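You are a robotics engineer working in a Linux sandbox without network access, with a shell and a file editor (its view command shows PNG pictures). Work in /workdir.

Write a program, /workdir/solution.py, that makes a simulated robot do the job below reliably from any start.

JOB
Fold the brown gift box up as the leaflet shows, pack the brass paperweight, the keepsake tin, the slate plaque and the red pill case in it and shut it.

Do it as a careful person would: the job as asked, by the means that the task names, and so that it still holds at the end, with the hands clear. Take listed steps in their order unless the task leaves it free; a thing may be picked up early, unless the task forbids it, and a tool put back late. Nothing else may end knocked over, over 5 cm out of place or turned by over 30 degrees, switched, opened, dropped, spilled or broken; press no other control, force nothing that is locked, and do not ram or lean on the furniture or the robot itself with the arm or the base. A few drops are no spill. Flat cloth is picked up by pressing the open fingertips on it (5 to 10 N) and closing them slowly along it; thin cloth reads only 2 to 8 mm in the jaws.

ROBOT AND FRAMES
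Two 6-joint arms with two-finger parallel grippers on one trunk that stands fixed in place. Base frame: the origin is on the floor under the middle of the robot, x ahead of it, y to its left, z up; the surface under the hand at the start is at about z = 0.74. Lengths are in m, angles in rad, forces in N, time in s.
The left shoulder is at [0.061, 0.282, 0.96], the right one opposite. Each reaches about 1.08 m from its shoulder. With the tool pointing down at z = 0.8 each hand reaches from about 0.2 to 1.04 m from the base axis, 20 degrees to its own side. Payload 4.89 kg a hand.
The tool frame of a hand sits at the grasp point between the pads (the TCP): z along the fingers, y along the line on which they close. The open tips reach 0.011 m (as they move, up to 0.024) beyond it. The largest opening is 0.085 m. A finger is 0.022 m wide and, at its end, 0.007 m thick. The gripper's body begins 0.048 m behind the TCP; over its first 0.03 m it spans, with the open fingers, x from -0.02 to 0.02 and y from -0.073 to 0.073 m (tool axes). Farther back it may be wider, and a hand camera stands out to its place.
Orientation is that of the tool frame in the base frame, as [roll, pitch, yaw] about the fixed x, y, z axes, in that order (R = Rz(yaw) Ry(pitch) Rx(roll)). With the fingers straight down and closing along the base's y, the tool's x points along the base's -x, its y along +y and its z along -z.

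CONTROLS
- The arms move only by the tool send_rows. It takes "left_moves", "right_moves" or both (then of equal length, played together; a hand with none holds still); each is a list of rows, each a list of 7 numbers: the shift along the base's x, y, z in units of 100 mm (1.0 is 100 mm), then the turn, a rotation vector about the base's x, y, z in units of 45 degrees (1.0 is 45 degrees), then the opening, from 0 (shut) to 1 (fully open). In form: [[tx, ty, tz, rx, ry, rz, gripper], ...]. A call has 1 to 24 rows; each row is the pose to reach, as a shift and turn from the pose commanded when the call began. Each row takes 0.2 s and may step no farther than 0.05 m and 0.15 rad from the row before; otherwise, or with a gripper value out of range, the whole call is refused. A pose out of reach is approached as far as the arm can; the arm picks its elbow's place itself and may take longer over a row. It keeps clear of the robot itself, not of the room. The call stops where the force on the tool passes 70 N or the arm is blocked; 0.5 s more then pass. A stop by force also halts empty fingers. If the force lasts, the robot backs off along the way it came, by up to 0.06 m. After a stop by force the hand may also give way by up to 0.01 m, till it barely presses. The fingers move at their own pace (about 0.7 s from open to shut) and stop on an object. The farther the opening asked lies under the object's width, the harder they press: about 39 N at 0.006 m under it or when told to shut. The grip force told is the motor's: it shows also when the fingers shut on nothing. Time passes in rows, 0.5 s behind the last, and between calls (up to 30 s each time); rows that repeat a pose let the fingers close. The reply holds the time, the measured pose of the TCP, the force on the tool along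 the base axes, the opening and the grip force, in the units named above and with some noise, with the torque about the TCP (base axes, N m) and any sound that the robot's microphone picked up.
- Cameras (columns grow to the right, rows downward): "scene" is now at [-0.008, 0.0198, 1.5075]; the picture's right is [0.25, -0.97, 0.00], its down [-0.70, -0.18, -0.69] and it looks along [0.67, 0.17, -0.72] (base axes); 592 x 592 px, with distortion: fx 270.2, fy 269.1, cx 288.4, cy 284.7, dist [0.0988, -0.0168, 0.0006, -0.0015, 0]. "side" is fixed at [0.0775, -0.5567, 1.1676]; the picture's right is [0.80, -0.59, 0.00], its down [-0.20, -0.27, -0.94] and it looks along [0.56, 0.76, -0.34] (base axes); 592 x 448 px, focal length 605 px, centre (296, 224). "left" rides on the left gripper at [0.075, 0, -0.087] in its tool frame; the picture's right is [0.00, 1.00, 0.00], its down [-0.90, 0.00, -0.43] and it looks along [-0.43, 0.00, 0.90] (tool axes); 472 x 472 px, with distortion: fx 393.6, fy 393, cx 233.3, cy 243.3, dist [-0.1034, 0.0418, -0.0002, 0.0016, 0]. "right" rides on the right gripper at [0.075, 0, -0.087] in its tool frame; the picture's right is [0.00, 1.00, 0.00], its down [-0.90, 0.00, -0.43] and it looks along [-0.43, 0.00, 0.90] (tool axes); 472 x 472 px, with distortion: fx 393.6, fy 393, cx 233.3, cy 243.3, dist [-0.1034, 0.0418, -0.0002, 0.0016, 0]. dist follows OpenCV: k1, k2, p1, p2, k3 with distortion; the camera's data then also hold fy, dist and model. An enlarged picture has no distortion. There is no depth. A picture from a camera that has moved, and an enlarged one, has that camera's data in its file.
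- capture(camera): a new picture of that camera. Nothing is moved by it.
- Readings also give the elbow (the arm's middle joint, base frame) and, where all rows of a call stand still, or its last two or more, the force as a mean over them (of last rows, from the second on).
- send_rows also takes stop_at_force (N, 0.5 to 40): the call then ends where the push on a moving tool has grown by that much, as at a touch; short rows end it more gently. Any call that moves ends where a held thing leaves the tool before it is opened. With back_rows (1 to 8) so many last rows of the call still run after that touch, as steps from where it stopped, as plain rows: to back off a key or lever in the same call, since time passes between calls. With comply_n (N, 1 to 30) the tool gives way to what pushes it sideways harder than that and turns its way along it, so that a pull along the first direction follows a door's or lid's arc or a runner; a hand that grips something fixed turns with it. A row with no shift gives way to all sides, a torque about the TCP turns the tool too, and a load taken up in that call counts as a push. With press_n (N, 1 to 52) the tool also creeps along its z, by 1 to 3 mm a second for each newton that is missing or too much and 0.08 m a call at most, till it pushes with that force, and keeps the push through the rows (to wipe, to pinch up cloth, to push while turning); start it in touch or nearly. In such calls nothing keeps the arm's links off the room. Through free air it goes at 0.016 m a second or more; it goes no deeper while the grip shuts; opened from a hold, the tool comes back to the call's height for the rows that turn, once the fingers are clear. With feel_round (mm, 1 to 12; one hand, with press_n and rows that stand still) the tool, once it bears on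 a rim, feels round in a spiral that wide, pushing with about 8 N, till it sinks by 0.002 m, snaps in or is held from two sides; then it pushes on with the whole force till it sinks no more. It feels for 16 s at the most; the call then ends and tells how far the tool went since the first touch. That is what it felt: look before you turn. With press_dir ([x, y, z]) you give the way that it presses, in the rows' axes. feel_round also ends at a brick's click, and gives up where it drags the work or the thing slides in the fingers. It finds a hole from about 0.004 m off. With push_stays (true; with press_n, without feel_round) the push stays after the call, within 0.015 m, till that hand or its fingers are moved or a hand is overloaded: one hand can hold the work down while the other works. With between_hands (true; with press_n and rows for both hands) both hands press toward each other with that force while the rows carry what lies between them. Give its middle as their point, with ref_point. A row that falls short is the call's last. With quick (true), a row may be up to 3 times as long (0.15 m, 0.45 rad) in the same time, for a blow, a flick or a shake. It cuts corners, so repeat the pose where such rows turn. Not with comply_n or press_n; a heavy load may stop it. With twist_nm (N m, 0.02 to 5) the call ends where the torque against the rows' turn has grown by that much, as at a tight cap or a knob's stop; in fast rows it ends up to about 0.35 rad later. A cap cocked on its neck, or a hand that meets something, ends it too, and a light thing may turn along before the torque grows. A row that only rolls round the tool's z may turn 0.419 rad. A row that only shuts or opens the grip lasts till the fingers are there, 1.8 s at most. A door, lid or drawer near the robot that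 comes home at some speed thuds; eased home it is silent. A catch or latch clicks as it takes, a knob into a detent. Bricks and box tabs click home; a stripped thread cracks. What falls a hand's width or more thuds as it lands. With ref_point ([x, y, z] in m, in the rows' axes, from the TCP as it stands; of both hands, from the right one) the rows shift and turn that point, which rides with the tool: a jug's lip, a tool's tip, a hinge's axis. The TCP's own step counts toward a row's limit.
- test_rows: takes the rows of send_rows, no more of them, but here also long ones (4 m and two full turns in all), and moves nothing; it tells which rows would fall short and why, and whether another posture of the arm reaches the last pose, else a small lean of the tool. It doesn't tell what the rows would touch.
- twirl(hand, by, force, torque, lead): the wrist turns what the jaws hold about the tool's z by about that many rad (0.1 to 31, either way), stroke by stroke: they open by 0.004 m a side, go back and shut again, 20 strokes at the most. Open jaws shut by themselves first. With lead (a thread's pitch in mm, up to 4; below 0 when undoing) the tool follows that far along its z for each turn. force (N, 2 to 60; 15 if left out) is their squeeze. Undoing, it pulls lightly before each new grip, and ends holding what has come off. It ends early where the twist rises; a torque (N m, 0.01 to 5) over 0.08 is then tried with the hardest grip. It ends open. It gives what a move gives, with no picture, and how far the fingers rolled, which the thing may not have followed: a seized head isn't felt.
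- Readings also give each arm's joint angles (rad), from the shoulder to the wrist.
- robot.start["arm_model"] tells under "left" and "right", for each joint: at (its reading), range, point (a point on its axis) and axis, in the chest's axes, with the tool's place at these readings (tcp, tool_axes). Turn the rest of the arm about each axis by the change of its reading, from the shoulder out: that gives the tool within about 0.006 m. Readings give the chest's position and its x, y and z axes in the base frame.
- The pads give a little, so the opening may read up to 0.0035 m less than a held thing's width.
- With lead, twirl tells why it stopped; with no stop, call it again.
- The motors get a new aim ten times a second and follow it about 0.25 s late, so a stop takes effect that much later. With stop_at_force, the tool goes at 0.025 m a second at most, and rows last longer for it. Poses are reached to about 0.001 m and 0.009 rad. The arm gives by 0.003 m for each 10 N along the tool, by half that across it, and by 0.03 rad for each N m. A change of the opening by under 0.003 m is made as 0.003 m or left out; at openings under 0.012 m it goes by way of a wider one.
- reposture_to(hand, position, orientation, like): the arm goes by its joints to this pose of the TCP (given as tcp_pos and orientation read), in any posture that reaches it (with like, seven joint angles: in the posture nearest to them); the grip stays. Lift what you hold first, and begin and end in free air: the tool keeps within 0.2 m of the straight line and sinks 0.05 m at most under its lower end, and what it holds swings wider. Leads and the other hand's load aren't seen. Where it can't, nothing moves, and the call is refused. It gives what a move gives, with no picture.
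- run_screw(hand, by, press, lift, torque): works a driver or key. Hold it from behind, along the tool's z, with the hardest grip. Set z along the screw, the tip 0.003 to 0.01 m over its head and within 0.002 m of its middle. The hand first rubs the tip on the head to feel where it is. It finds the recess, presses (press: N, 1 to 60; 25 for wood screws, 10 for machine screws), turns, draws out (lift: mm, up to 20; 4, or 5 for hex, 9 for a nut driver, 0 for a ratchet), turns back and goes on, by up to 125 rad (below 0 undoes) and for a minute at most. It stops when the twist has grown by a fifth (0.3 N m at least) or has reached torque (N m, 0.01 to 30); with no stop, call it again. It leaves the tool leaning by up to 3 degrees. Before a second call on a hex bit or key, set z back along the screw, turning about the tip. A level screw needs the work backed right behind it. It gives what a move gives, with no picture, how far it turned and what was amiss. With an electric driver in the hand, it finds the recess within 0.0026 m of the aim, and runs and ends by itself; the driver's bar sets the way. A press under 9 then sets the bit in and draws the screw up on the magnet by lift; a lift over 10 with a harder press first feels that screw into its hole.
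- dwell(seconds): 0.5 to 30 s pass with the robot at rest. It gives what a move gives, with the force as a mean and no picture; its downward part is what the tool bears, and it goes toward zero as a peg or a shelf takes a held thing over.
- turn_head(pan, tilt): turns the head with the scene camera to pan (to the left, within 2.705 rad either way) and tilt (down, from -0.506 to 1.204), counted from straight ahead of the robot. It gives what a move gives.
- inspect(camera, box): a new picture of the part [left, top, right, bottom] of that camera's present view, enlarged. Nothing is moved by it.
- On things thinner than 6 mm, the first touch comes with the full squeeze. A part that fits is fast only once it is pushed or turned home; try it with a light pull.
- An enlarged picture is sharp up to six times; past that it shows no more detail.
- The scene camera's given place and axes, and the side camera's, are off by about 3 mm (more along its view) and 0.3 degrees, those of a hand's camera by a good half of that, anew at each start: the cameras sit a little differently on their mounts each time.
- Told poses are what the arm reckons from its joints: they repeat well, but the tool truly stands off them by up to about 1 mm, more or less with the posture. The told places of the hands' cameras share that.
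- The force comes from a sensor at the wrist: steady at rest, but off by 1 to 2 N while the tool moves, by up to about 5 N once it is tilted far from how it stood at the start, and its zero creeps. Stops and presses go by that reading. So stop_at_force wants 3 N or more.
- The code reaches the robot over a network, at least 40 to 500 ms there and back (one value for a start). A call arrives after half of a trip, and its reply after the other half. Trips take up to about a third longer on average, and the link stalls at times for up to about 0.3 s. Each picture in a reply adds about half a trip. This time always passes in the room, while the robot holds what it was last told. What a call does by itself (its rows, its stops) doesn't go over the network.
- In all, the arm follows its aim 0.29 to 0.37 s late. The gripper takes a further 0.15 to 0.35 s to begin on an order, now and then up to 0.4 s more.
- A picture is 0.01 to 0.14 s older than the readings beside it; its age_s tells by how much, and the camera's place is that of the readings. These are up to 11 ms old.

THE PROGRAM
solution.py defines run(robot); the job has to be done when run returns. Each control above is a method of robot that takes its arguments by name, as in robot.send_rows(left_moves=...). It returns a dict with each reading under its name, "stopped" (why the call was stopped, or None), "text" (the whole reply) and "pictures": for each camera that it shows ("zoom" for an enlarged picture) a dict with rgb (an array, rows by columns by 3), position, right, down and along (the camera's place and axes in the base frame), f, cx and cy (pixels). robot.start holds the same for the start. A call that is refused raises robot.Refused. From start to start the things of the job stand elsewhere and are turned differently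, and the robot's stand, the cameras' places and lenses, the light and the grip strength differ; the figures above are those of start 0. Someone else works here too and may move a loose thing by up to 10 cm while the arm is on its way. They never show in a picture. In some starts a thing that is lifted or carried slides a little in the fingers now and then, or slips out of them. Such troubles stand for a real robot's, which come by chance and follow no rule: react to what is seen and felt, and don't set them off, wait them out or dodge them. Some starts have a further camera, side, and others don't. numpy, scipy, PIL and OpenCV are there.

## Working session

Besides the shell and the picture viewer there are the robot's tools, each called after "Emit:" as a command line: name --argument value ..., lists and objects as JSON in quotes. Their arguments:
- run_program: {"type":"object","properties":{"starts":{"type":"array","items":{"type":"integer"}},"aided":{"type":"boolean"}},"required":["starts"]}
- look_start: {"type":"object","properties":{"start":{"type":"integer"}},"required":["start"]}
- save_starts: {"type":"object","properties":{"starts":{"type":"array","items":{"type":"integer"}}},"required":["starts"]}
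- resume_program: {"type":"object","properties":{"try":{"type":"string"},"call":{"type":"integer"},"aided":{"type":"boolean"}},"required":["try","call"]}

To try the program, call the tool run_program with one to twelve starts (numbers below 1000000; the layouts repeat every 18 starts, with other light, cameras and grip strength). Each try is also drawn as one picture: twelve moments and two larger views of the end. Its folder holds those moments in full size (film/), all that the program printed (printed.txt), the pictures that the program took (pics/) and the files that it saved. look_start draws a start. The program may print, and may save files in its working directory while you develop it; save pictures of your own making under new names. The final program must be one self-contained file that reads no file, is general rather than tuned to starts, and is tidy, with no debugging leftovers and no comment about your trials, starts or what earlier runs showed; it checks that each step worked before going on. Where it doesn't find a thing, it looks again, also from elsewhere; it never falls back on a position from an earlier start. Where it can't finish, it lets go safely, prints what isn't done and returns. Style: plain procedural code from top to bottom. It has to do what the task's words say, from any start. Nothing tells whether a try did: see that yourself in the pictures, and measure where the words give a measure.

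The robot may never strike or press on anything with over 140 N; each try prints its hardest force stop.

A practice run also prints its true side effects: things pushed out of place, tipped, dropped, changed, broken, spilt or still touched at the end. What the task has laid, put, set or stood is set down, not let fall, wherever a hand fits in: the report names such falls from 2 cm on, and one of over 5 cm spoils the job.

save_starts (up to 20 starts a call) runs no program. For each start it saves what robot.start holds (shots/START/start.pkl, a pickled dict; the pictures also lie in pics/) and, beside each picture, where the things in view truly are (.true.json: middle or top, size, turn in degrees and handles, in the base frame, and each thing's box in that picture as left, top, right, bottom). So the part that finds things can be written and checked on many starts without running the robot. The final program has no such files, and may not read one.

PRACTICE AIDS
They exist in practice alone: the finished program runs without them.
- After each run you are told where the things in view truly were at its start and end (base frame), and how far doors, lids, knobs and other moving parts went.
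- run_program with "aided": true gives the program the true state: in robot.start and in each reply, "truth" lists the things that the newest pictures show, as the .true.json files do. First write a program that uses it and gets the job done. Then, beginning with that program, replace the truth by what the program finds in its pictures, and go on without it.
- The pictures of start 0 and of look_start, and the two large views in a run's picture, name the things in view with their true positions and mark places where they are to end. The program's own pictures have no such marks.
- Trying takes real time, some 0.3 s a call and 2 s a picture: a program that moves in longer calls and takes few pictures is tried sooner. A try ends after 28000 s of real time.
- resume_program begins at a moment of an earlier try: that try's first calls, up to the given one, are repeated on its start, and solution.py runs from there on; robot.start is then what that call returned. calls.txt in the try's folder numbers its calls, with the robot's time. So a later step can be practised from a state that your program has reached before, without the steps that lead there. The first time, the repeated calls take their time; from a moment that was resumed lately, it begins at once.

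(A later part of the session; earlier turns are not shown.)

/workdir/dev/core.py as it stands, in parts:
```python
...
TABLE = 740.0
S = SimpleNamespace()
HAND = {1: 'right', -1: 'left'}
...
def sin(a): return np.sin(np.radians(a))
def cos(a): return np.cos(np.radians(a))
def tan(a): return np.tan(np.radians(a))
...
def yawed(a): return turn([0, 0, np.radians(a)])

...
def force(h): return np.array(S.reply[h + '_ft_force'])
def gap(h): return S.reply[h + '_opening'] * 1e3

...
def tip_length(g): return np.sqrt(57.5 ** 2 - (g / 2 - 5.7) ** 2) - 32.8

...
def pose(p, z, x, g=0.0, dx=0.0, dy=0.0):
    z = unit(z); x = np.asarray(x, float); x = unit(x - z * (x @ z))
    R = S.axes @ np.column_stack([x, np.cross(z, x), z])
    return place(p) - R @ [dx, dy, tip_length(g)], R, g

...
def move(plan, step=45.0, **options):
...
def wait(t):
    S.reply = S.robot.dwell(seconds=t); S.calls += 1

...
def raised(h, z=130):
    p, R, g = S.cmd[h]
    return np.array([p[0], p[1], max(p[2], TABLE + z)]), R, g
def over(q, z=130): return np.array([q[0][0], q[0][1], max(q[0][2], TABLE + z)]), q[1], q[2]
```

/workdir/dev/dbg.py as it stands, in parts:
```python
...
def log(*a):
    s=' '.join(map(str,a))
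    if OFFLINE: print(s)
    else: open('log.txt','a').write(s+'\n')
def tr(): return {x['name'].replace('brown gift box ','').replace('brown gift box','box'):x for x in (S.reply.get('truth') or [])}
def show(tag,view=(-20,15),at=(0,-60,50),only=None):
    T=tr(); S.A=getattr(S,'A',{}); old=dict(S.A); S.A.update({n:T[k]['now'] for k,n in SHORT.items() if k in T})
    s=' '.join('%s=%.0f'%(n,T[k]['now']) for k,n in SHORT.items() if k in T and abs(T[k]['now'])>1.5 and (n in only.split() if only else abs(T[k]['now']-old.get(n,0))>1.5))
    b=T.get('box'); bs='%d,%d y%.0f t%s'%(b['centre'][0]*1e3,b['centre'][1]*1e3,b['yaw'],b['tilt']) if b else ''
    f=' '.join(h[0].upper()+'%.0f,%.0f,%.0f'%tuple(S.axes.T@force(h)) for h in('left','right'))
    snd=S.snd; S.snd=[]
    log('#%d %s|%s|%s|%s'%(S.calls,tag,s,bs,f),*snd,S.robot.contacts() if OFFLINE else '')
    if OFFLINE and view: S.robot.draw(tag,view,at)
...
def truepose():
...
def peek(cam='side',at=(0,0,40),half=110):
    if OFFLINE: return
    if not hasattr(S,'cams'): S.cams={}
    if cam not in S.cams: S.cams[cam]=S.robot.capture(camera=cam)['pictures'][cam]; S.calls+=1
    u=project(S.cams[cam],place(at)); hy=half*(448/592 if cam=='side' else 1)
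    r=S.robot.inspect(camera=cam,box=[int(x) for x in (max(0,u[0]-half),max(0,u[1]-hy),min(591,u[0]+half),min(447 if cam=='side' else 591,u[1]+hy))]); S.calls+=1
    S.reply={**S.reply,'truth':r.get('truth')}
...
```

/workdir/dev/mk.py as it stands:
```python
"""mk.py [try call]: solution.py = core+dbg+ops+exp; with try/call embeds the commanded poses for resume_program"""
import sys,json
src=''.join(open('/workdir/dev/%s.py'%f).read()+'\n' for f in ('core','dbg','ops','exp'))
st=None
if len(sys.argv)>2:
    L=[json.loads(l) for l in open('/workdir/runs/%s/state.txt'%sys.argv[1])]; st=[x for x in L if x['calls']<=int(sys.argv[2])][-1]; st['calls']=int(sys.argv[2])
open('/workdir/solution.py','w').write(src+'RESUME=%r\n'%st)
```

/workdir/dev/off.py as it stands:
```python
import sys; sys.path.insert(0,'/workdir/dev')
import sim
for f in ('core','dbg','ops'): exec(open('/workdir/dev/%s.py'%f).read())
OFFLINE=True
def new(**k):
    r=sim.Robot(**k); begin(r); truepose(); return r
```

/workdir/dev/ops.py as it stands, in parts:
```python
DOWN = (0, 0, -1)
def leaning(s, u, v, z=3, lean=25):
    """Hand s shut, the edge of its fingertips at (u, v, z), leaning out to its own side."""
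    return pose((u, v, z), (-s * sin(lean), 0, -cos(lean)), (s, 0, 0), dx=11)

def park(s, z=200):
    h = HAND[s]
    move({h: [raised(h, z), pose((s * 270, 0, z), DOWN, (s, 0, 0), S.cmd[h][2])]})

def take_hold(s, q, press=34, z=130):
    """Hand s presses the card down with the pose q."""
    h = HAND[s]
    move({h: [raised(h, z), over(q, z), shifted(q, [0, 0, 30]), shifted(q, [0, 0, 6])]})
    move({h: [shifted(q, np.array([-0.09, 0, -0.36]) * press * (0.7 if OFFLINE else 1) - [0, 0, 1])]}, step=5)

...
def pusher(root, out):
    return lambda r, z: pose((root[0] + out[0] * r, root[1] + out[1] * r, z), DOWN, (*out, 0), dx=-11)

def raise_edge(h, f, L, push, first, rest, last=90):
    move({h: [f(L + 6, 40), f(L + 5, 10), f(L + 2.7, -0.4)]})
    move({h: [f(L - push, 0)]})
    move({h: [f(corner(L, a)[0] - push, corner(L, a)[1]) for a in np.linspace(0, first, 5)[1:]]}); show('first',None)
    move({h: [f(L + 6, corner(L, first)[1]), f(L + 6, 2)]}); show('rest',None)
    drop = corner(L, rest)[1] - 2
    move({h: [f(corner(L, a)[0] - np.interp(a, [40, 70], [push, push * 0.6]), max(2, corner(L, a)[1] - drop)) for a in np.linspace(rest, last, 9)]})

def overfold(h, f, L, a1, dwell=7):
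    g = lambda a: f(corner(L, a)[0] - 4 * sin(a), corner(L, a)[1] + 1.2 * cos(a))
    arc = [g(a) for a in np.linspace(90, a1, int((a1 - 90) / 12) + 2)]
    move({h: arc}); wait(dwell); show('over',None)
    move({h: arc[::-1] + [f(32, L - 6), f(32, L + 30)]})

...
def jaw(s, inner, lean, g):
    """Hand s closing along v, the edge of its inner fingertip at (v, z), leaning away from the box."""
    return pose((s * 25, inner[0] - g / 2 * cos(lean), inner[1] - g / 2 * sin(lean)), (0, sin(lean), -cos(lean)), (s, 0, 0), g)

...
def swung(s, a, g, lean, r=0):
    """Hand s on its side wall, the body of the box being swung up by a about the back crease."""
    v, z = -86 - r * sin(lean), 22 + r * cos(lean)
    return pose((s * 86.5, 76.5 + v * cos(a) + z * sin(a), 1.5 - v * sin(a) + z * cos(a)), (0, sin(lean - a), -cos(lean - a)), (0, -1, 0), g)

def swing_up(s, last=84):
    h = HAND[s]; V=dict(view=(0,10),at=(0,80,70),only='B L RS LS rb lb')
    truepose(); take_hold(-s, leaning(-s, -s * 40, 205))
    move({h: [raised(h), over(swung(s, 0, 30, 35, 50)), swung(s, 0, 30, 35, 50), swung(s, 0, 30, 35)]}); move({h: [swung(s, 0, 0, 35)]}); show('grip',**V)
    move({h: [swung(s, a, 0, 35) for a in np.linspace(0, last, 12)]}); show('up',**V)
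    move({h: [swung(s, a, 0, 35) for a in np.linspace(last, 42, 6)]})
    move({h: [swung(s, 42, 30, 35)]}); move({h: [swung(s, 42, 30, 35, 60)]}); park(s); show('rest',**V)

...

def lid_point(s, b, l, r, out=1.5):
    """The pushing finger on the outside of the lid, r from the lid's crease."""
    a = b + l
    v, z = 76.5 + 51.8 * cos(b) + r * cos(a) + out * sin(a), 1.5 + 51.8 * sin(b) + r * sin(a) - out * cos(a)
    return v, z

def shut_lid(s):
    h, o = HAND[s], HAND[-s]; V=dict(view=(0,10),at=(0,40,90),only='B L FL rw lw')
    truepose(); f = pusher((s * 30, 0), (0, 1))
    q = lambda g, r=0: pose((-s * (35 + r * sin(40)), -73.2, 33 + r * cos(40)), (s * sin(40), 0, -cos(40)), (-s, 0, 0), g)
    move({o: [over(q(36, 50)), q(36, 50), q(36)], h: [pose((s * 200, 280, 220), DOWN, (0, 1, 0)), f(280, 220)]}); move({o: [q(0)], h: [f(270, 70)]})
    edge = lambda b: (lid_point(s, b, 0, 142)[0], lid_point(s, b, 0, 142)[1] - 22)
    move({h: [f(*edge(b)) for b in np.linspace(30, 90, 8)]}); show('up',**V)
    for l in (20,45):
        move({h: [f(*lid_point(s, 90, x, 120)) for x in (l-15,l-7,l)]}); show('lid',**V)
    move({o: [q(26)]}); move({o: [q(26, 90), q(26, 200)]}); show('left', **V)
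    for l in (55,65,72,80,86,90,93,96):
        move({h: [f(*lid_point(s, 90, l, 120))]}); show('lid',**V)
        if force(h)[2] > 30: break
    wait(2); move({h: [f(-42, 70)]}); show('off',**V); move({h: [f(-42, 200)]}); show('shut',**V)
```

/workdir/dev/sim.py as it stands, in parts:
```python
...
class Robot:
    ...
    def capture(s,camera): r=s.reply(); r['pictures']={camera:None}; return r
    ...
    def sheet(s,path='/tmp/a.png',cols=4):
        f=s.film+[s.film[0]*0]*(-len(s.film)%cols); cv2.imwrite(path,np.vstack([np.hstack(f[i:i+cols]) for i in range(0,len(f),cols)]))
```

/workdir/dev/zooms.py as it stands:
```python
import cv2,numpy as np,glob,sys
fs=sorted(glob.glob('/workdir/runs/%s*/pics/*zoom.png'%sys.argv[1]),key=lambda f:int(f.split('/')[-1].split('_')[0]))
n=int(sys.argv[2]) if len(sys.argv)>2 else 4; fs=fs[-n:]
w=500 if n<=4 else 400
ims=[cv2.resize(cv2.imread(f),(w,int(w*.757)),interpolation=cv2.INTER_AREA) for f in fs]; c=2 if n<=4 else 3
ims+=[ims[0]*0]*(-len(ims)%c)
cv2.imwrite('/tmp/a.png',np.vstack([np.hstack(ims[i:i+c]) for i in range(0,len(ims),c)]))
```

View /workdir/start0/pics/000_scene.png

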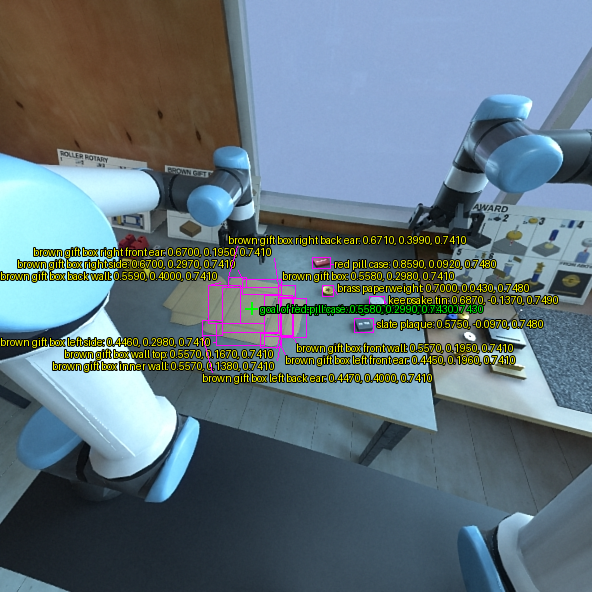

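```bash
cd /workdir && python3 - <<'E'
import re
s=open('dev/ops.py').read()
a=s.index('def swing_up'); b=s.index('def lid_point')
s=s[:a]+'''def swing_up(s, last=88):
    h = HAND[s]; V=dict(view=(0,10),at=(0,80,70),only='B L RS LS rb lb')
    truepose(); take_hold(-s, leaning(-s, -s * 40, 205))
    move({h: [raised(h), over(swung(s, 0, 30, 35, 50)), swung(s, 0, 30, 35, 50), swung(s, 0, 30, 35)]}); move({h: [swung(s, 0, 0, 35)]}); show('grip',**V)
    move({h: [swung(s, a, 0, 35) for a in np.linspace(0, last, 12)]}); wait(3); show('up',**V)
    move({h: [swung(s, a, 0, 35) for a in np.linspace(last, 38, 6)]})
    move({h: [swung(s, 38, 30, 35)]}); move({h: [swung(s, 38, 30, 35, 60)]}); park(s); show('rest',**V)

def fold_flap(s):
    h = HAND[s]; f = pusher((0, 270), (0, 1)); V=dict(view=(0,10),at=(0,200,60),only='B L FL')
    take_hold(-s, pose((0, 188, 3), (s * tan(18), tan(28), -1), (0, -1, 0), dx=11))
    move({h: [pose((s * 200, 320, 130), DOWN, (0, 1, 0)), over(f(48, 40), 100)]})
    raise_edge(h, f, 42.5, 7.5, 38, 13); overfold(h, f, 34, 175); move({h: [pose((s * 200, 320, 130), DOWN, (0, 1, 0))]}); show('flap',**V)

def fold_wing(s):
    h = HAND[s]; f = pusher((s * 82, 207), (s, 0)); V=dict(view=(90,10),at=(0,200,60),only='B L FL rw lw')
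    park(s); take_hold(-s, leaning(-s, -s * 35, 205)); move({h: [raised(h), over(f(48, 40))]})
    raise_edge(h, f, 41.8, 7.5, 38, 13); overfold(h, f, 34, 163); show('wing',**V)

def swing_down(s):
    h, o = HAND[s], HAND[-s]; V=dict(view=(0,10),at=(0,80,70),only='B L FL rw lw')
    park(s); park(-s); show('free',**V)
    q = lambda a: pose((0, 76.5 - 60 * cos(a) + 1.5 * sin(a), 3 + 60 * sin(a)), DOWN, (s, 0, 0))
    move({h: [over(q(50), 200), q(50)]}); move({h: [q(a) for a in np.linspace(50, -2, 14)]}); show('down',**V)
    move({h: [q(10)]}); park(s); show('rest',**V)

'''+s[b:]
s=s.replace("np.linspace(30, 90, 8)]}); show('up'","np.linspace(20, 90, 8)]}); show('up'").replace("move({o: [q(0)], h: [f(270, 70)]})","move({o: [q(0)], h: [f(275, 50)]})").replace("(s * 200, 280, 220), DOWN, (0, 1, 0)), f(280, 220)]","(s * 200, 280, 150), DOWN, (0, 1, 0)), f(280, 150)]")
s+='''
def carry_box(s, goal, yaw):
    h = HAND[s]; truepose()
    move({h: [jaw(s, (-58, 24), 0, 30)]}); move({h: [jaw(s, (-73, 24), 0, 0)]})
    S.origin, S.axes = np.array([*goal, TABLE]), yawed(yaw)
    move({h: [jaw(s, (-73, 24), 0, 0)]}, step=12); move({h: [jaw(s, (-58, 24), 0, 30)]}); park(s); show('carried')
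'''
open('dev/ops.py','w').write(s)
E
cat > /tmp/t.py <<'E'
exec(open('/workdir/dev/off.py').read())
r=new(c=(.46,.06),yaw=-np.pi/2,latch=True)
park(1); park(-1)
swing_up(1); fold_flap(1); fold_wing(1); fold_wing(-1); swing_down(-1); shut_lid(1)
r.sheet(cols=5)
E
time python3 /tmp/t.py
```

```text
#6 grip|RS=90 LS=89 rb=85 lb=85|459,59 y-90 t0|L-0,2,28 R0,0,0 RS-f.r0:26 L-f.l0:28 LOW_l 78
#8 up|B=86 RS=90 LS=89 rb=90 lb=90 L=2|532,59 y-90 t87|L-0,1,28 R1,-2,3 RS-f.r0:26 L-f.l0:28 LOW_l 78
#12 rest|B=47 RS=89 LS=89 rb=88 lb=88|483,59 y-90 t47|L-0,1,28 R0,0,0 L-f.l0:28 LOW_l 78
#18 first|FL=9|482,59 y-90 t47|L-0,-3,33 R0,0,0 L-f.l0:33 LOW_l 70 J6_r -169
#19 rest||482,59 y-90 t47|L-0,-2,33 R0,0,0 L-f.l0:33 LOW_l 70
#22 over|FL=174|481,59 y-90 t47|L-0,-1,33 R0,-2,5 L-f.l0:33 FL-f.r0:4 NEAR 30 LOW_l 70 ARM 37
#24 flap|B=47 FL=107|481,59 y-90 t47|L0,-0,33 R0,0,0 L-f.l0:33 NEAR 30 LOW_l 70 ARM 37 J6_r -169
#31 first|FL=104 rw=37|481,61 y-90 t47|L-5,1,28 R12,0,2 L-f.l0:28 f.r0-rw:13 LOW_l 70 J6_r -169
#32 rest|rw=17|481,61 y-90 t47|L-4,1,28 R0,0,0 L-f.l0:28 LOW_l 78
#35 over|rw=162|481,61 y-90 t47|L-3,0,28 R-1,-0,4 L-f.l0:28 f.r0-rw:4 LOW_l 78
#36 wing|B=47 FL=104 rw=103|481,61 y-90 t47|L-2,0,28 R0,0,0 L-f.l0:28 LOW_l 78
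#43 first|rw=97 lw=40|480,59 y-90 t47|L-13,0,4 R7,1,28 L-f.r0:28 f.l0-lw:9 LOW_r 78
#44 rest|lw=18|480,59 y-90 t47|L0,0,0 R6,1,28 L-f.r0:28 LOW_r 78
#47 over|lw=163|480,59 y-90 t47|L-1,-0,3 R4,0,28 L-f.r0:28 f.l0-lw:3 LOW_r 78
#48 wing|B=47 FL=104 rw=97 lw=104|480,59 y-90 t47|L0,0,0 R3,0,28 L-f.r0:28 LOW_r 78
#50 free|B=47 FL=104 rw=97 lw=98|480,59 y-90 t46|L0,0,0 R0,0,0  LOW_r 78
#52 down|B=47 FL=104 rw=97 lw=98|455,59 y-90 t0|L-0,0,6 R0,0,0 box-f.l0:6
#54 rest|B=47 FL=104 rw=97 lw=98|455,59 y-90 t0|L0,0,0 R0,0,0 
#57 up|B=84 L=6 FL=104 rw=97 lw=98|455,59 y-90 t1|L0,-1,1 R-0,1,0 F-rf:1 F-lf:2 F-f.l0:39 I-f.l0:38 J6_r -168
#58 lid|B=90 L=18 FL=104 rw=97 lw=98|454,58 y-91 t1|L1,-2,1 R-1,2,1 F-rf:2 B-rb:4 F-lf:4 I-lf:1 B-lb:4 F-f.l0:38 I-f.l0:36 L-f.r0:3
#59 lid|B=90 L=44 FL=104 rw=97 lw=98|454,59 y-90 t1|L0,-2,1 R-0,2,1 F-rf:2 B-rb:4 F-lf:2 B-lb:4 F-f.l0:40 I-f.l0:37 L-f.r0:2
#61 left|B=90 L=42 FL=104 rw=97 lw=97|450,58 y-93 t0|L0,0,0 R0,1,2 B-rb:1 B-lb:1 L-f.r0:2
#62 lid|B=90 L=53 FL=104 rw=97 lw=97|449,58 y-93 t0|L0,0,0 R-0,1,2 B-rb:1 B-lb:1 L-f.r0:2
#63 lid|B=90 L=63 FL=104 rw=97 lw=97|449,58 y-93 t0|L0,0,0 R-0,1,2 B-rb:1 B-lb:1 L-f.r0:2
#64 lid|B=90 L=70 FL=104 rw=97 lw=97|449,58 y-93 t0|L0,0,0 R-1,0,2 B-rb:1 B-lb:1 L-f.r0:2
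#65 lid|B=90 L=79 FL=104 rw=97 lw=97|449,58 y-93 t0|L0,0,0 R-1,0,2 L-f.r0:2
#66 lid|B=90 L=85 FL=104 rw=97 lw=97|449,58 y-93 t0|L0,0,0 R-1,0,2 L-f.r0:2
#67 lid|B=90 L=90 FL=104 rw=97 lw=97|449,58 y-93 t0|L0,0,0 R-1,0,2 L-f.r0:1
#68 lid|B=90 L=94 FL=104 rw=97 lw=97|449,58 y-93 t0|L0,0,0 R-1,0,2 L-f.r0:2
#69 lid|B=90 L=94 FL=105 rw=97 lw=97|449,58 y-93 t0|L0,0,0 R-0,-2,18 FL-box:10 B-rb:1 B-lb:1 L-f.r0:18
#71 off|B=85 L=87 FL=105 rw=97 lw=98|446,57 y-93 t0|L0,0,0 R-0,0,1 L-f.r0:1
#72 shut|B=57 L=61 FL=105 rw=97 lw=98|399,60 y-105 t0|L0,0,0 R0,0,0 
real	0m14.424s
user	0m14.345s
sys	0m0.117s
```

```bash
cd /workdir && cat > dev/exp.py <<'E'
def main():
    park(-1); carry_box(1,(470,60),-90)
    swing_up(1); fold_flap(1); peek(at=(0,200,50)); fold_wing(1); fold_wing(-1); peek(at=(0,150,50)); swing_down(-1); peek(at=(0,80,60)); shut_lid(1); peek(at=(0,0,50))
E
python3 dev/mk.py 025_start2 101; tail -3 runs/025_start2/calls.txt; tail -5 runs/025_start2/log.txt
```

```text
99 224.2 s send_rows
100 224.4 s capture
101 224.7 s inspect
#95 press|F=90 T=81 I=99 RS=89 LS=89|534,87 y-91 t0|L-3,-1,38 R1,-2,-0 heard: click, click 
#96 press|F=90 T=86 I=95 RS=89 LS=89|534,87 y-91 t0|L-2,-2,46 R1,-1,0 
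#97 press|F=90 T=91 I=90 RS=89 LS=89|534,87 y-92 t0|L-2,-1,52 R1,-2,0 
#98 off|F=90 T=92 I=89 RS=89 LS=89|537,83 y-94 t0|L-0,-1,0 R0,0,0 
#99 open|F=89 T=90 I=89 RS=89 LS=89|536,83 y-94 t0|L-0,-1,-0 R0,-0,0 
```

Emit:
resume_program --try "025_start2" --call 101 --aided true

```text
start 2: the program ran to its end; ended at 395 s after 65 calls; force stops 0; side effects: none; picture: runs/027_start2/film.png
truly, at the start (base frame, m): brown gift box middle [0.534, 0.083, 0.741], turned -95.0 degrees; brass paperweight middle [0.603, -0.203, 0.748], turned 76.0 degrees; brown gift box inside top [0.536, 0.082, 0.743], turned -95.0 degrees; keepsake tin middle [0.497, -0.188, 0.749], turned -98.0 degrees; slate plaque middle [0.695, -0.197, 0.748], turned -159.0 degrees; red pill case middle [0.77, -0.308, 0.748], turned -66.0 degrees; brown gift box left back ear middle [0.644, 0.186, 0.741], turned to 0.0 degrees (shut 90.0, open 0.0); brown gift box left lid wing middle [0.744, 0.167, 0.741], turned to 0.0 degrees (shut 90.0, open 0.0); brown gift box back wall middle [0.636, 0.074, 0.741], turned to -0.0 degrees (shut 90.0, open 0.0); brown gift box lid middle [0.732, 0.066, 0.741], turned to 0.0 degrees (shut 90.0, open 0.0); blue column middle [0.598, -0.51, 0.767], turned -90.0 degrees; brown gift box left side middle [0.543, 0.194, 0.741], turned to -0.0 degrees (shut 90.0, open 0.0); brown gift box lid flap middle [0.825, 0.059, 0.741], turned to 0.0 degrees (shut 90.0, open 0.0); gold star middle [0.488, -0.53, 0.77], turned -90.0 degrees; brown gift box right lid wing middle [0.727, -0.035, 0.741], turned to 0.0 degrees (shut 90.0, open 0.0); brown gift box right back ear middle [0.626, -0.037, 0.741], turned to 0.0 degrees (shut 90.0, open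 0.0)
truly, at the end (base frame, m): brown gift box middle [0.467, 0.06, 0.741], turned -90.0 degrees; brass paperweight middle [0.603, -0.203, 0.748], turned 76.0 degrees; brown gift box inside top [0.469, 0.06, 0.743], turned -90.0 degrees; keepsake tin middle [0.497, -0.188, 0.749], turned -98.0 degrees; slate plaque middle [0.695, -0.197, 0.748], turned -159.0 degrees; red pill case middle [0.77, -0.308, 0.748], turned -66.0 degrees; brown gift box left front ear middle [0.394, 0.118, 0.767], turned to 89.6 degrees (shut 90.0, open 0.0); brown gift box wall top middle [0.394, 0.06, 0.793], turned to 88.2 degrees (shut 90.0, open 0.0); brown gift box inner wall middle [0.398, 0.06, 0.768], turned to 91.0 degrees (shut 90.0, open 0.0); brown gift box front wall middle [0.391, 0.06, 0.767], turned to 89.4 degrees (shut 90.0, open 0.0); brown gift box left side middle [0.468, 0.147, 0.767], turned to 89.3 degrees (shut 90.0, open 0.0); brown gift box right front ear middle [0.394, 0.003, 0.767], turned to 89.6 degrees (shut 90.0, open 0.0); brown gift box left back ear middle [0.544, 0.118, 0.767], turned to 84.3 degrees (shut 90.0, open 0.0); brown gift box right side middle [0.467, -0.026, 0.767], turned to 90.2 degrees (shut 90.0, open 0.0); brown gift box right back ear middle [0.543, 0.002, 0.767], turned to 85.2 degrees (shut 90.0, open 0.0); brown gift box back wall middle [0.568, 0.059, 0.75], turned to 18.3 degrees (shut 90.0, open 0.0)
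truly, parts that move: brown gift box left back ear turns from 90 (shut) to 0 (open) degrees: 0 at the start, 0 to 84.4 on the way, 84.3 at the end; brown gift box left lid wing turns from 90 (shut) to 0 (open) degrees: 0 at the start, 0 to 162.2 on the way, 96.3 at the end; brown gift box back wall turns from 90 (shut) to 0 (open) degrees: -0 at the start, -0 to 18.3 on the way, 18.3 at the end; brown gift box lid turns from 90 (shut) to 0 (open) degrees: 0 at the start, -1.2 to 0 on the way, 0 at the end; brown gift box left side turns from 90 (shut) to 0 (open) degrees: -0 at the start, -0 to 89.4 on the way, 89.3 at the end; brown gift box lid flap turns from 90 (shut) to 0 (open) degrees: 0 at the start, 0 to 172 on the way, 102.6 at the end; brown gift box right lid wing turns from 90 (shut) to 0 (open) degrees: 0 at the start, 0 to 161.4 on the way, 95.8 at the end; brown gift box right back ear turns from 90 (shut) to 0 (open) degrees: 0 at the start, 0 to 85.4 on the way, 85.2 at the end
```

```bash
cd /workdir && cat runs/027_start2/log.txt; python3 dev/zooms.py 027 4
```

```text
#107 carried|F=89 T=88 I=91 RS=89 LS=89 rf=90 rb=85 lb=84|470,60 y-90 t0|L0,0,1 R0,0,-0 
#111 grip|RS=90 rb=85|470,60 y-90 t0|L-1,-3,28 R1,-0,0 
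  !! 112 stopped in row 12 (right hand): the held thing left the tool; the commanded pose is now the measured one 
#113 up|B=12 RS=90 rb=85 lb=84|471,60 y-90 t12|L-1,-1,3 R-1,-1,1 
#117 rest|B=12 RS=90 LS=89 rb=85 lb=84|471,60 y-90 t12|L-1,-1,3 R-0,-0,0 
#123 first|B=14 FL=8|470,61 y-90 t14|L-2,-3,26 R0,0,-0 
#124 rest||470,61 y-90 t14|L-2,-3,26 R-0,-0,1 
#127 over|FL=172|470,61 y-90 t14|L-2,-3,25 R1,-0,4 
#129 flap|B=14 FL=103|470,61 y-90 t14|L-2,-3,25 R-0,-0,-0 
#138 first|B=16 rw=40|470,61 y-90 t16|L-3,-3,27 R13,-3,5 
#139 rest|rw=15|471,61 y-90 t16|L-3,-4,27 R-0,-0,0 
#142 over|rw=161|471,61 y-90 t16|L-3,-4,27 R1,1,3 
#143 wing|B=16 FL=103 rw=96|471,61 y-90 t16|L-3,-4,27 R0,-0,-1 
#150 first|lw=42|471,60 y-90 t17|L-13,-0,6 R6,-1,22 
#151 rest|lw=16|471,60 y-90 t17|L0,0,0 R6,-2,22 
#154 over|lw=162|471,60 y-90 t17|L-1,1,3 R5,-1,23 
#155 wing|B=17 FL=103 rw=96 lw=96|471,60 y-90 t17|L0,0,0 R6,-3,23 
#158 free|rw=96 lw=96|467,60 y-90 t0|L0,0,0 R0,-0,-0 
#160 down|B=18|467,60 y-90 t0|L-1,-1,6 R-0,0,0 
#162 rest|rw=96 lw=96|467,60 y-90 t0|L1,1,1 R-0,0,0 
  !! 165 None right hand out of reach, approached as far as the arm can: row 9 (row 9: joint 6 at its end (1 is at the shoulder); short by 0.009 m and 0.14 rad)
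#165 abort||467,60 y-90 t0|L-1,-2,-1 R0,-0,-0 
```

View /tmp/a.png

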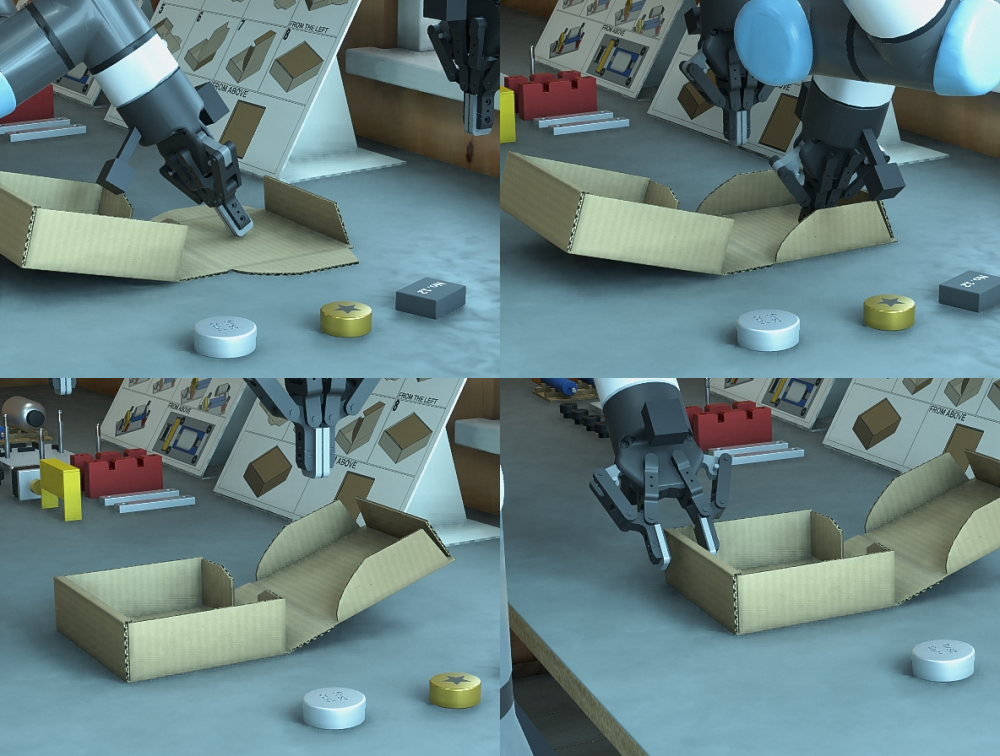

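View /workdir/runs/027_start2/film.png

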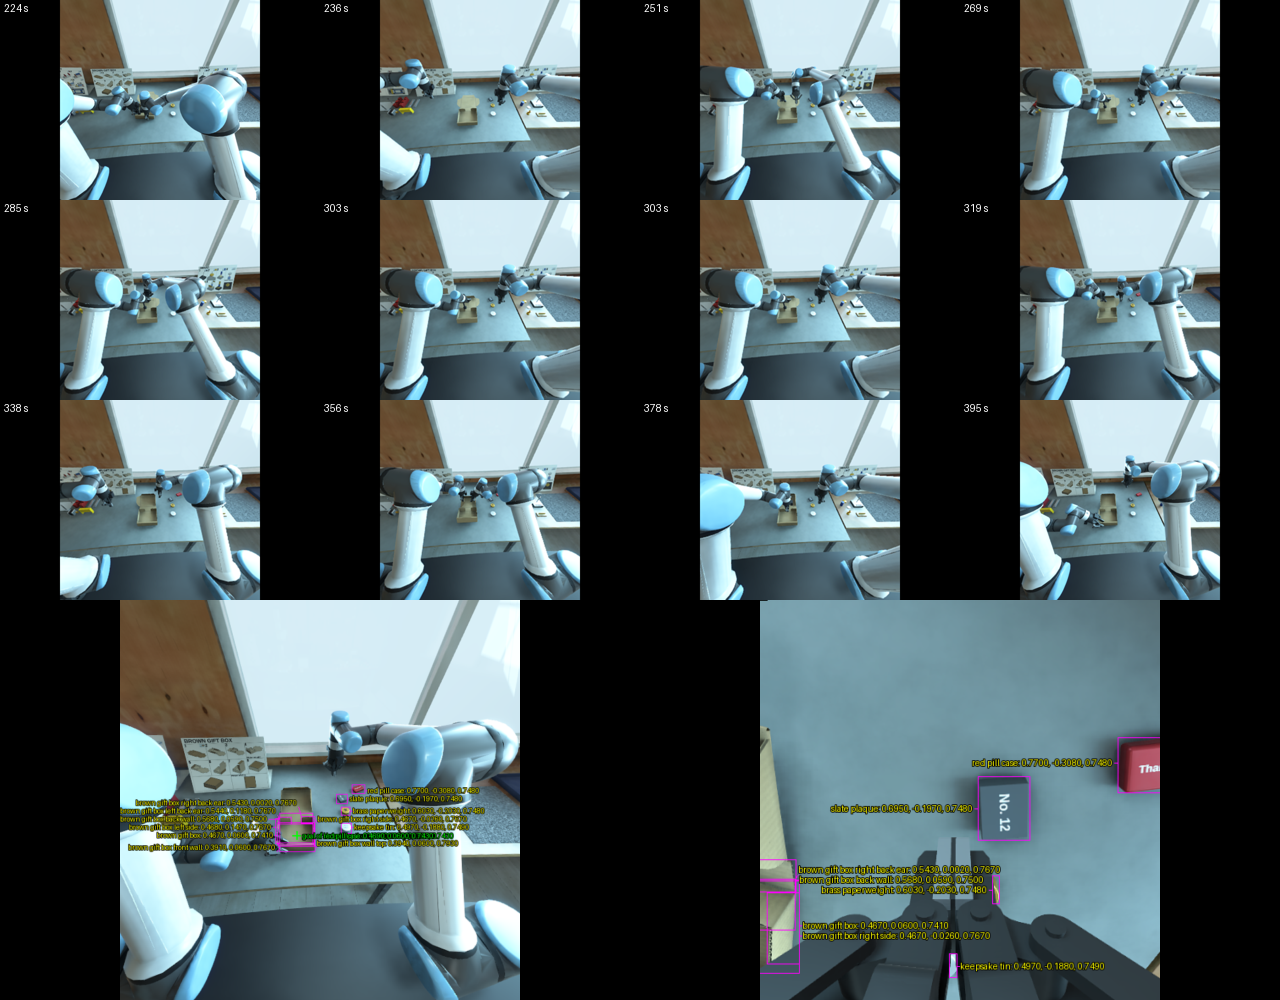

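```bash
cd /workdir && ls runs/027_start2/film; sed -n 105,120p runs/027_start2/calls.txt; cat runs/027_start2/printed.txt | head
```

```text
00_224s.png
01_236s.png
02_251s.png
03_269s.png
04_285s.png
05_303s.png
06_303s.png
07_319s.png
08_338s.png
09_356s.png
10_378s.png
11_395s.png
105 232.1 s send_rows
106 233.6 s send_rows
107 236.4 s send_rows
108 239.6 s send_rows
109 241.3 s send_rows
110 245.6 s send_rows
111 247.2 s send_rows
112 251.2 s send_rows
113 254.9 s dwell
114 258.0 s send_rows
115 259.7 s send_rows
116 260.9 s send_rows
117 264.2 s send_rows
118 268.7 s send_rows
119 270.4 s send_rows
120 274.4 s send_rows
```

```bash
cd /workdir
python3 - <<'E'
s=open('/workdir/dev/ops.py').read()
a=s.index('def shut_lid'); b=s.index('def carry_box')
s=s[:a]+'''def shut_lid(s):
    h, o = HAND[s], HAND[-s]; V=dict(view=(0,10),at=(0,40,90),only='B L FL rw lw')
    truepose(); f = lambda v, z: pose((s * 20, v + 9, z), DOWN, (s, 0, 0))
    q = lambda g, r=0: pose((-s * (35 + r * sin(40)), -73.2, 33 + r * cos(40)), (s * sin(40), 0, -cos(40)), (-s, 0, 0), g)
    move({o: [over(q(36, 50)), q(36, 50), q(36)], h: [f(285, 180)]}); move({o: [q(0)], h: [f(285, 25)]})
    edge = lambda b: (lid_point(s, b, 0, 142)[0], lid_point(s, b, 0, 142)[1] - 22)
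    move({h: [f(*edge(b)) for b in np.linspace(14, 90, 9)]}); show('up',**V); peek(at=(0,60,80))
    for l in (20,45):
        move({h: [f(*lid_point(s, 90, x, 120)) for x in (l-15,l-7,l)]}); show('lid',**V)
    peek(at=(0,0,60))
    move({o: [q(26)]}); move({o: [q(26, 90), q(26, 200)]}); show('left', **V)
    for l in (55,65,72,80,86,90,93,96):
        move({h: [f(*lid_point(s, 90, l, 120))]}); show('lid',**V)
        if l in (72,86): peek(at=(0,-30,50),half=70)
        if force(h)[2] > 20: break
    wait(2); peek(at=(0,-30,50),half=70); move({h: [f(-42, 70)]}); show('off',**V); peek(at=(0,-30,50),half=70); move({h: [f(-42, 200)]}); show('shut',**V)

'''+s[b:]
open('/workdir/dev/ops.py','w').write(s)
E
cat > dev/exp.py <<'E'
def main():
    shut_lid(1); wait(10); peek(at=(0,0,50)); show('end',only='B L FL rw lw')
E
python3 dev/mk.py 027_start2 162
```

```text
(no output)
```

Emit:
resume_program --try "027_start2" --call 162 --aided true

```text
start 2: the program ran to its end; ended at 422 s after 27 calls; force stops 1, the hardest at 70 N; side effects: none; picture: runs/028_start2/film.png
truly, at the start (base frame, m): brown gift box middle [0.534, 0.083, 0.741], turned -95.0 degrees; brass paperweight middle [0.603, -0.203, 0.748], turned 76.0 degrees; brown gift box inside top [0.536, 0.082, 0.743], turned -95.0 degrees; keepsake tin middle [0.497, -0.188, 0.749], turned -98.0 degrees; slate plaque middle [0.695, -0.197, 0.748], turned -159.0 degrees; red pill case middle [0.77, -0.308, 0.748], turned -66.0 degrees; brown gift box left back ear middle [0.644, 0.186, 0.741], turned to 0.0 degrees (shut 90.0, open 0.0); brown gift box left lid wing middle [0.744, 0.167, 0.741], turned to 0.0 degrees (shut 90.0, open 0.0); brown gift box back wall middle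 [0.636, 0.074, 0.741], turned to -0.0 degrees (shut 90.0, open 0.0); brown gift box lid middle [0.732, 0.066, 0.741], turned to 0.0 degrees (shut 90.0, open 0.0); blue column middle [0.598, -0.51, 0.767], turned -90.0 degrees; brown gift box left side middle [0.543, 0.194, 0.741], turned to -0.0 degrees (shut 90.0, open 0.0); brown gift box lid flap middle [0.825, 0.059, 0.741], turned to 0.0 degrees (shut 90.0, open 0.0); gold star middle [0.488, -0.53, 0.77], turned -90.0 degrees; brown gift box right lid wing middle [0.727, -0.035, 0.741], turned to 0.0 degrees (shut 90.0, open 0.0); brown gift box right back ear middle [0.626, -0.037, 0.741], turned to 0.0 degrees (shut 90.0, open 0.0)
truly, at the end (base frame, m): brown gift box middle [0.388, 0.061, 0.742], turned -104.0 degrees; brass paperweight middle [0.603, -0.203, 0.748], turned 76.0 degrees; brown gift box inside top [0.389, 0.061, 0.743], turned -104.0 degrees; keepsake tin middle [0.497, -0.188, 0.749], turned -98.0 degrees; slate plaque middle [0.695, -0.197, 0.748], turned -159.0 degrees; red pill case middle [0.77, -0.308, 0.748], turned -66.0 degrees; brown gift box lid flap middle [0.442, 0.048, 0.911], turned to 102.3 degrees (shut 90.0, open 0.0); brown gift box lid middle [0.477, 0.039, 0.851], turned to 52.5 degrees (shut 90.0, open 0.0); brown gift box right lid wing middle [0.438, -0.034, 0.849], turned to 96.4 degrees (shut 90.0, open 0.0); brown gift box left lid wing middle [0.502, 0.137, 0.854], turned to -3.9 degrees (shut 90.0, open 0.0); brown gift box left side middle [0.409, 0.146, 0.767], turned to 89.1 degrees (shut 90.0, open 0.0); brown gift box right back ear middle [0.446, -0.013, 0.767], turned to 87.1 degrees (shut 90.0, open 0.0); brown gift box back wall middle [0.478, 0.039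, 0.761], turned to 51.0 degrees (shut 90.0, open 0.0); brown gift box left front ear middle [0.331, 0.135, 0.767], turned to 89.6 degrees (shut 90.0, open 0.0); brown gift box left back ear middle [0.475, 0.1, 0.767], turned to 86.5 degrees (shut 90.0, open 0.0); brown gift box wall top middle [0.316, 0.079, 0.793], turned to 86.1 degrees (shut 90.0, open 0.0)
truly, parts that move: brown gift box left back ear turns from 90 (shut) to 0 (open) degrees: 0 at the start, 0 to 90 on the way, 86.5 at the end; brown gift box left lid wing turns from 90 (shut) to 0 (open) degrees: 0 at the start, -3.9 to 20.4 on the way, -3.9 at the end; brown gift box back wall turns from 90 (shut) to 0 (open) degrees: -0 at the start, -0 to 90.5 on the way, 51 at the end; brown gift box lid turns from 90 (shut) to 0 (open) degrees: 0 at the start, -0.4 to 90.6 on the way, 52.5 at the end; brown gift box left side turns from 90 (shut) to 0 (open) degrees: -0 at the start, -0 to 89.4 on the way, 89.1 at the end; brown gift box lid flap turns from 90 (shut) to 0 (open) degrees: 0 at the start, 0 to 172 on the way, 102.3 at the end; brown gift box right lid wing turns from 90 (shut) to 0 (open) degrees: 0 at the start, 0 to 162.5 on the way, 96.4 at the end; brown gift box right back ear turns from 90 (shut) to 0 (open) degrees: 0 at the start, 0 to 90 on the way, 87.1 at the end
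```

```bash
cd /workdir && cat runs/028_start2/log.txt; python3 dev/zooms.py 028 6
```

```text
#165 up|L=6 FL=103 rw=96 lw=6|468,48 y-91 t0|L-0,-2,-2 R-0,0,0 
#168 lid|L=19 FL=103 rw=96 lw=6|468,48 y-91 t0|L-1,-3,-2 R0,1,0 
#169 lid|L=43 FL=103 rw=96 lw=6|468,48 y-91 t0|L-0,-3,-1 R-1,2,0 
#172 left|B=81 L=32 FL=103 rw=96 lw=5|414,56 y-103 t0|L-0,-2,-2 R0,0,1 
#173 lid|B=85 L=34 FL=103 rw=96 lw=5|408,58 y-103 t0|L-0,-2,-2 R-0,1,1 
#174 lid|B=90 L=34 FL=103 rw=96 lw=5|400,59 y-104 t0|L-0,-2,-2 R0,1,1 
#175 lid|B=90 L=43 FL=103 rw=96 lw=5|398,59 y-104 t0|L-0,-2,-2 R0,1,3 
#177 lid|B=90 L=59 FL=103 rw=96 lw=5|398,59 y-104 t0|L-0,-2,-2 R1,-0,3 
#178 lid|B=90 L=74 FL=102 rw=96 lw=5|398,59 y-104 t0|L-0,-2,-2 R-0,-1,3 
#180 lid|B=90 L=84 FL=102 rw=96|398,59 y-104 t0|L-0,-2,-2 R-0,-2,8 
#181 lid|B=90 L=89 FL=102 rw=96|398,59 y-104 t0|L-0,-2,-2 R1,-5,15 
#182 lid|B=90 L=90 FL=102 rw=96|398,59 y-104 t0|L-0,-2,-2 R4,-7,27 
#185 off|B=85 L=72 FL=102 rw=96 lw=-4|392,61 y-104 t0|L-1,-2,-2 R0,0,-0 
#187 shut|B=51 L=52 FL=102 rw=96 lw=-4|388,61 y-104 t0|L-0,-2,-2 R0,0,-0 
#189 end|B=51 L=52 FL=102 rw=96 lw=-4|388,61 y-104 t0|L-0,-2,-2 R0,0,-1 
```

View /tmp/a.png

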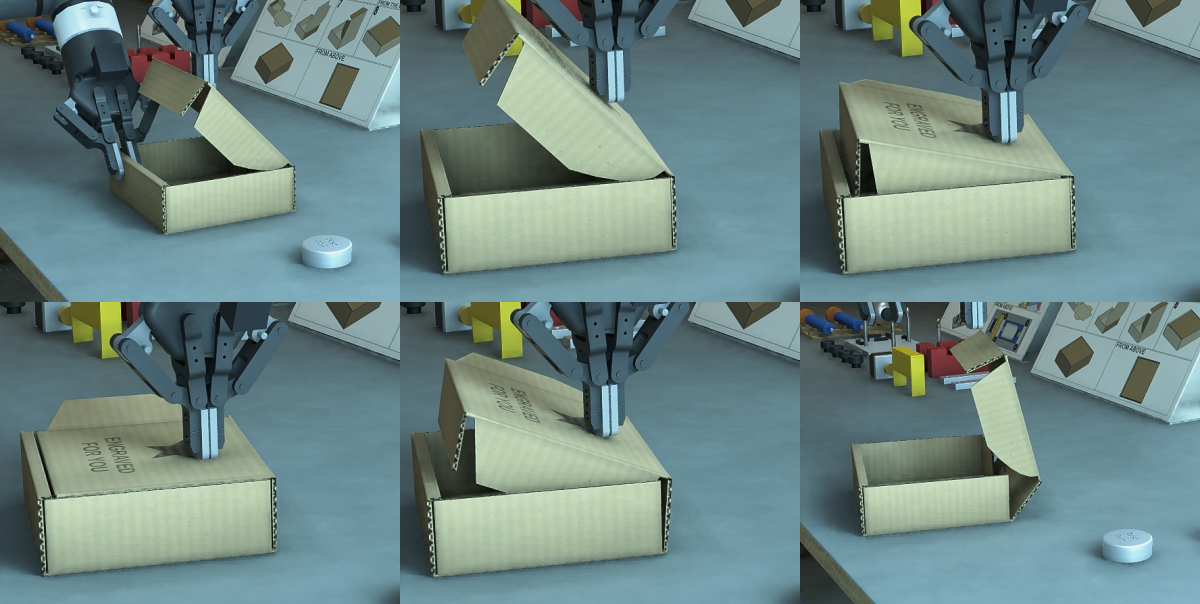

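```bash
cd /workdir
cat > /tmp/pk.py <<'E'
import numpy as np, itertools
from scipy.optimize import minimize
def rect(c,t,a,b):
    R=np.array([[np.cos(t),-np.sin(t)],[np.sin(t),np.cos(t)]]); return c+np.array([(a,b),(-a,b),(-a,-b),(a,-b)])@R.T
def circ(c,r): 
    a=np.arange(16)*np.pi/8; return c+r*1.01*np.c_[np.cos(a),np.sin(a)]
def sep(A,B):
    N=np.vstack([np.roll(A,-1,0)-A,np.roll(B,-1,0)-B])[:,::-1]*[1,-1]; N/=np.linalg.norm(N,axis=1)[:,None]
    a=A@N.T;b=B@N.T; return np.maximum(b.min(0)-a.max(0),a.min(0)-b.max(0)).max()
def cl(x,dims):
    x=x.reshape(4,3); out=[]; P=[]
    for (u,v,t),(w,l,rd) in zip(x,dims):
        c=np.array([u,v]); t=t/30; d=np.array([np.cos(t),np.sin(t)])
        I=circ(c,w/2) if rd else rect(c,t,w/2,l/2)
        out+=[73-I[:,0].max()+2,73+I[:,0].min()+2,59.5-I[:,1].max()+3,I[:,1].min()+54+2]
        K=rect(c,t,w/2+3+29.3,13.5); out+=[85-K[:,0].max(),85+K[:,0].min(),72-K[:,1].max(),K[:,1].min()+68.3]
        for Q in P:
            out+=[sep(I,Q)]+[sep(rect(c+s*d*(w/2+3+8),t,8,11),Q) for s in(1,-1)]
        P.append(I)
    return np.array(out)
rng=np.random.default_rng(0); res=[]
import time; t0=time.time()
while time.time()-t0<200:
    a,b=rng.integers(2,size=2)
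    dims=[(42,42,1),(50,50,1),[(40,50,0),(50,40,0)][a],[(40,66,0),(66,40,0)][b]]
    x=np.c_[rng.uniform(-50,50,4),rng.uniform(-35,35,4),rng.uniform(0,94,4)].ravel()
    r=minimize(lambda y:-y[-1],np.r_[x,-20],constraints=dict(type='ineq',fun=lambda y:cl(y[:-1],dims)-y[-1]),method='SLSQP',options=dict(maxiter=40))
    res.append((cl(r.x[:-1],dims).min(),a,b,r.x[:-1].reshape(4,3)*[1,1,180/np.pi/30]))
res.sort(key=lambda r:-r[0]); print(len(res))
for r in res[:8]: print('%.1f'%r[0],r[1],r[2],np.round(r[3]).astype(int).tolist())
E
python3 /tmp/pk.py
```

```text
513
4.8 1 1 [[49, 10, 79], [3, 32, 21], [7, -23, 158], [-49, 2, 90]]
4.8 1 1 [[46, 9, 66], [1, 32, 199], [2, -27, 169], [-49, 2, 90]]
4.8 0 1 [[-44, -1, 63], [0, -26, 18], [5, 30, 174], [50, 2, 90]]
4.8 0 1 [[-4, -20, 149], [45, -6, 66], [-5, 32, 3], [-50, 2, 90]]
4.7 1 1 [[-4, -15, 132], [45, -4, 88], [0, 38, 180], [-50, 2, 90]]
4.5 1 1 [[4, 36, 162], [0, -25, -24], [-44, 4, 74], [50, 2, 90]]
4.4 1 1 [[-49, -7, 87], [-2, -26, 206], [-22, 38, 0], [40, 2, 112]]
4.3 1 1 [[50, 13, 102], [1, 33, 201], [19, -31, 179], [-40, 2, 111]]
```

```bash
cd /workdir
cat >> dev/ops.py <<'E'

ITEMS = {'brass paperweight': (42, 42, (0, 31), (0, -1, 0)), 'keepsake tin': (50, 50, (0, -25), (0, -1, 0)),
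         'slate plaque': (50, 40, (-50, 2), (1, 0, 0)), 'red pill case': (66, 40, (50, 2), (1, 0, 0))}
def upright(xy, z, azimuth, g, w=None):
    return np.array([*xy, TABLE + z + tip_length(g if w is None else w)]), yawed(azimuth) @ np.diag([1.0, -1, -1]), g

def pack(name, xy, yaw):
    h = 'right'; L, W, slot, x = ITEMS[name]
    az = -180 if L == W else (yaw + 90 + 200) % 180 - 200
    g = min(85, L + 26)
    move({h: [raised(h, 130), upright(xy, 110, az, g, L), upright(xy, 4, az, g, L)]}); f0 = force(h)
    move({h: [upright(xy, 4, az, L - 8, L)]}); log(name, 'gap', gap(h))
    move({h: [upright(xy, 85, az, L - 8, L)] * 3}); log('weight', force(h) - f0)
    q = lambda z, g: (*pose((*slot, z), DOWN, x, L)[:2], g)
    move({h: [q(85, L - 8), q(14, L - 8)]}); move({h: [q(6.5, L - 8)]}, stop_at_force=5); show('down')
    move({h: [(*S.cmd[h][:2], L + 6)]}); move({h: [raised(h, 110)]}); show('packed')
E
cat > dev/exp.py <<'E'
def main():
    S.reply=S.robot.capture(camera='scene'); S.calls+=1; it={n:(np.array(t['centre'][:2])*1e3,t['yaw']) for n,t in tr().items() if n in ITEMS}; wait(.5); truepose()
    fold_wing(-1); swing_down(-1); truepose()
    for n in ITEMS: pack(n,*it[n])
    park(1); peek(at=(0,0,30)); log(S.calls,[(n,(S.axes.T@(np.array(t['centre'])*1e3-S.origin)).round()) for n,t in tr().items() if n in ITEMS])
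    shut_lid(1); wait(10); peek(at=(0,0,50)); show('end',only='B L FL rw lw')
E
python3 dev/mk.py 027_start2 162
```

```text
(no output)
```

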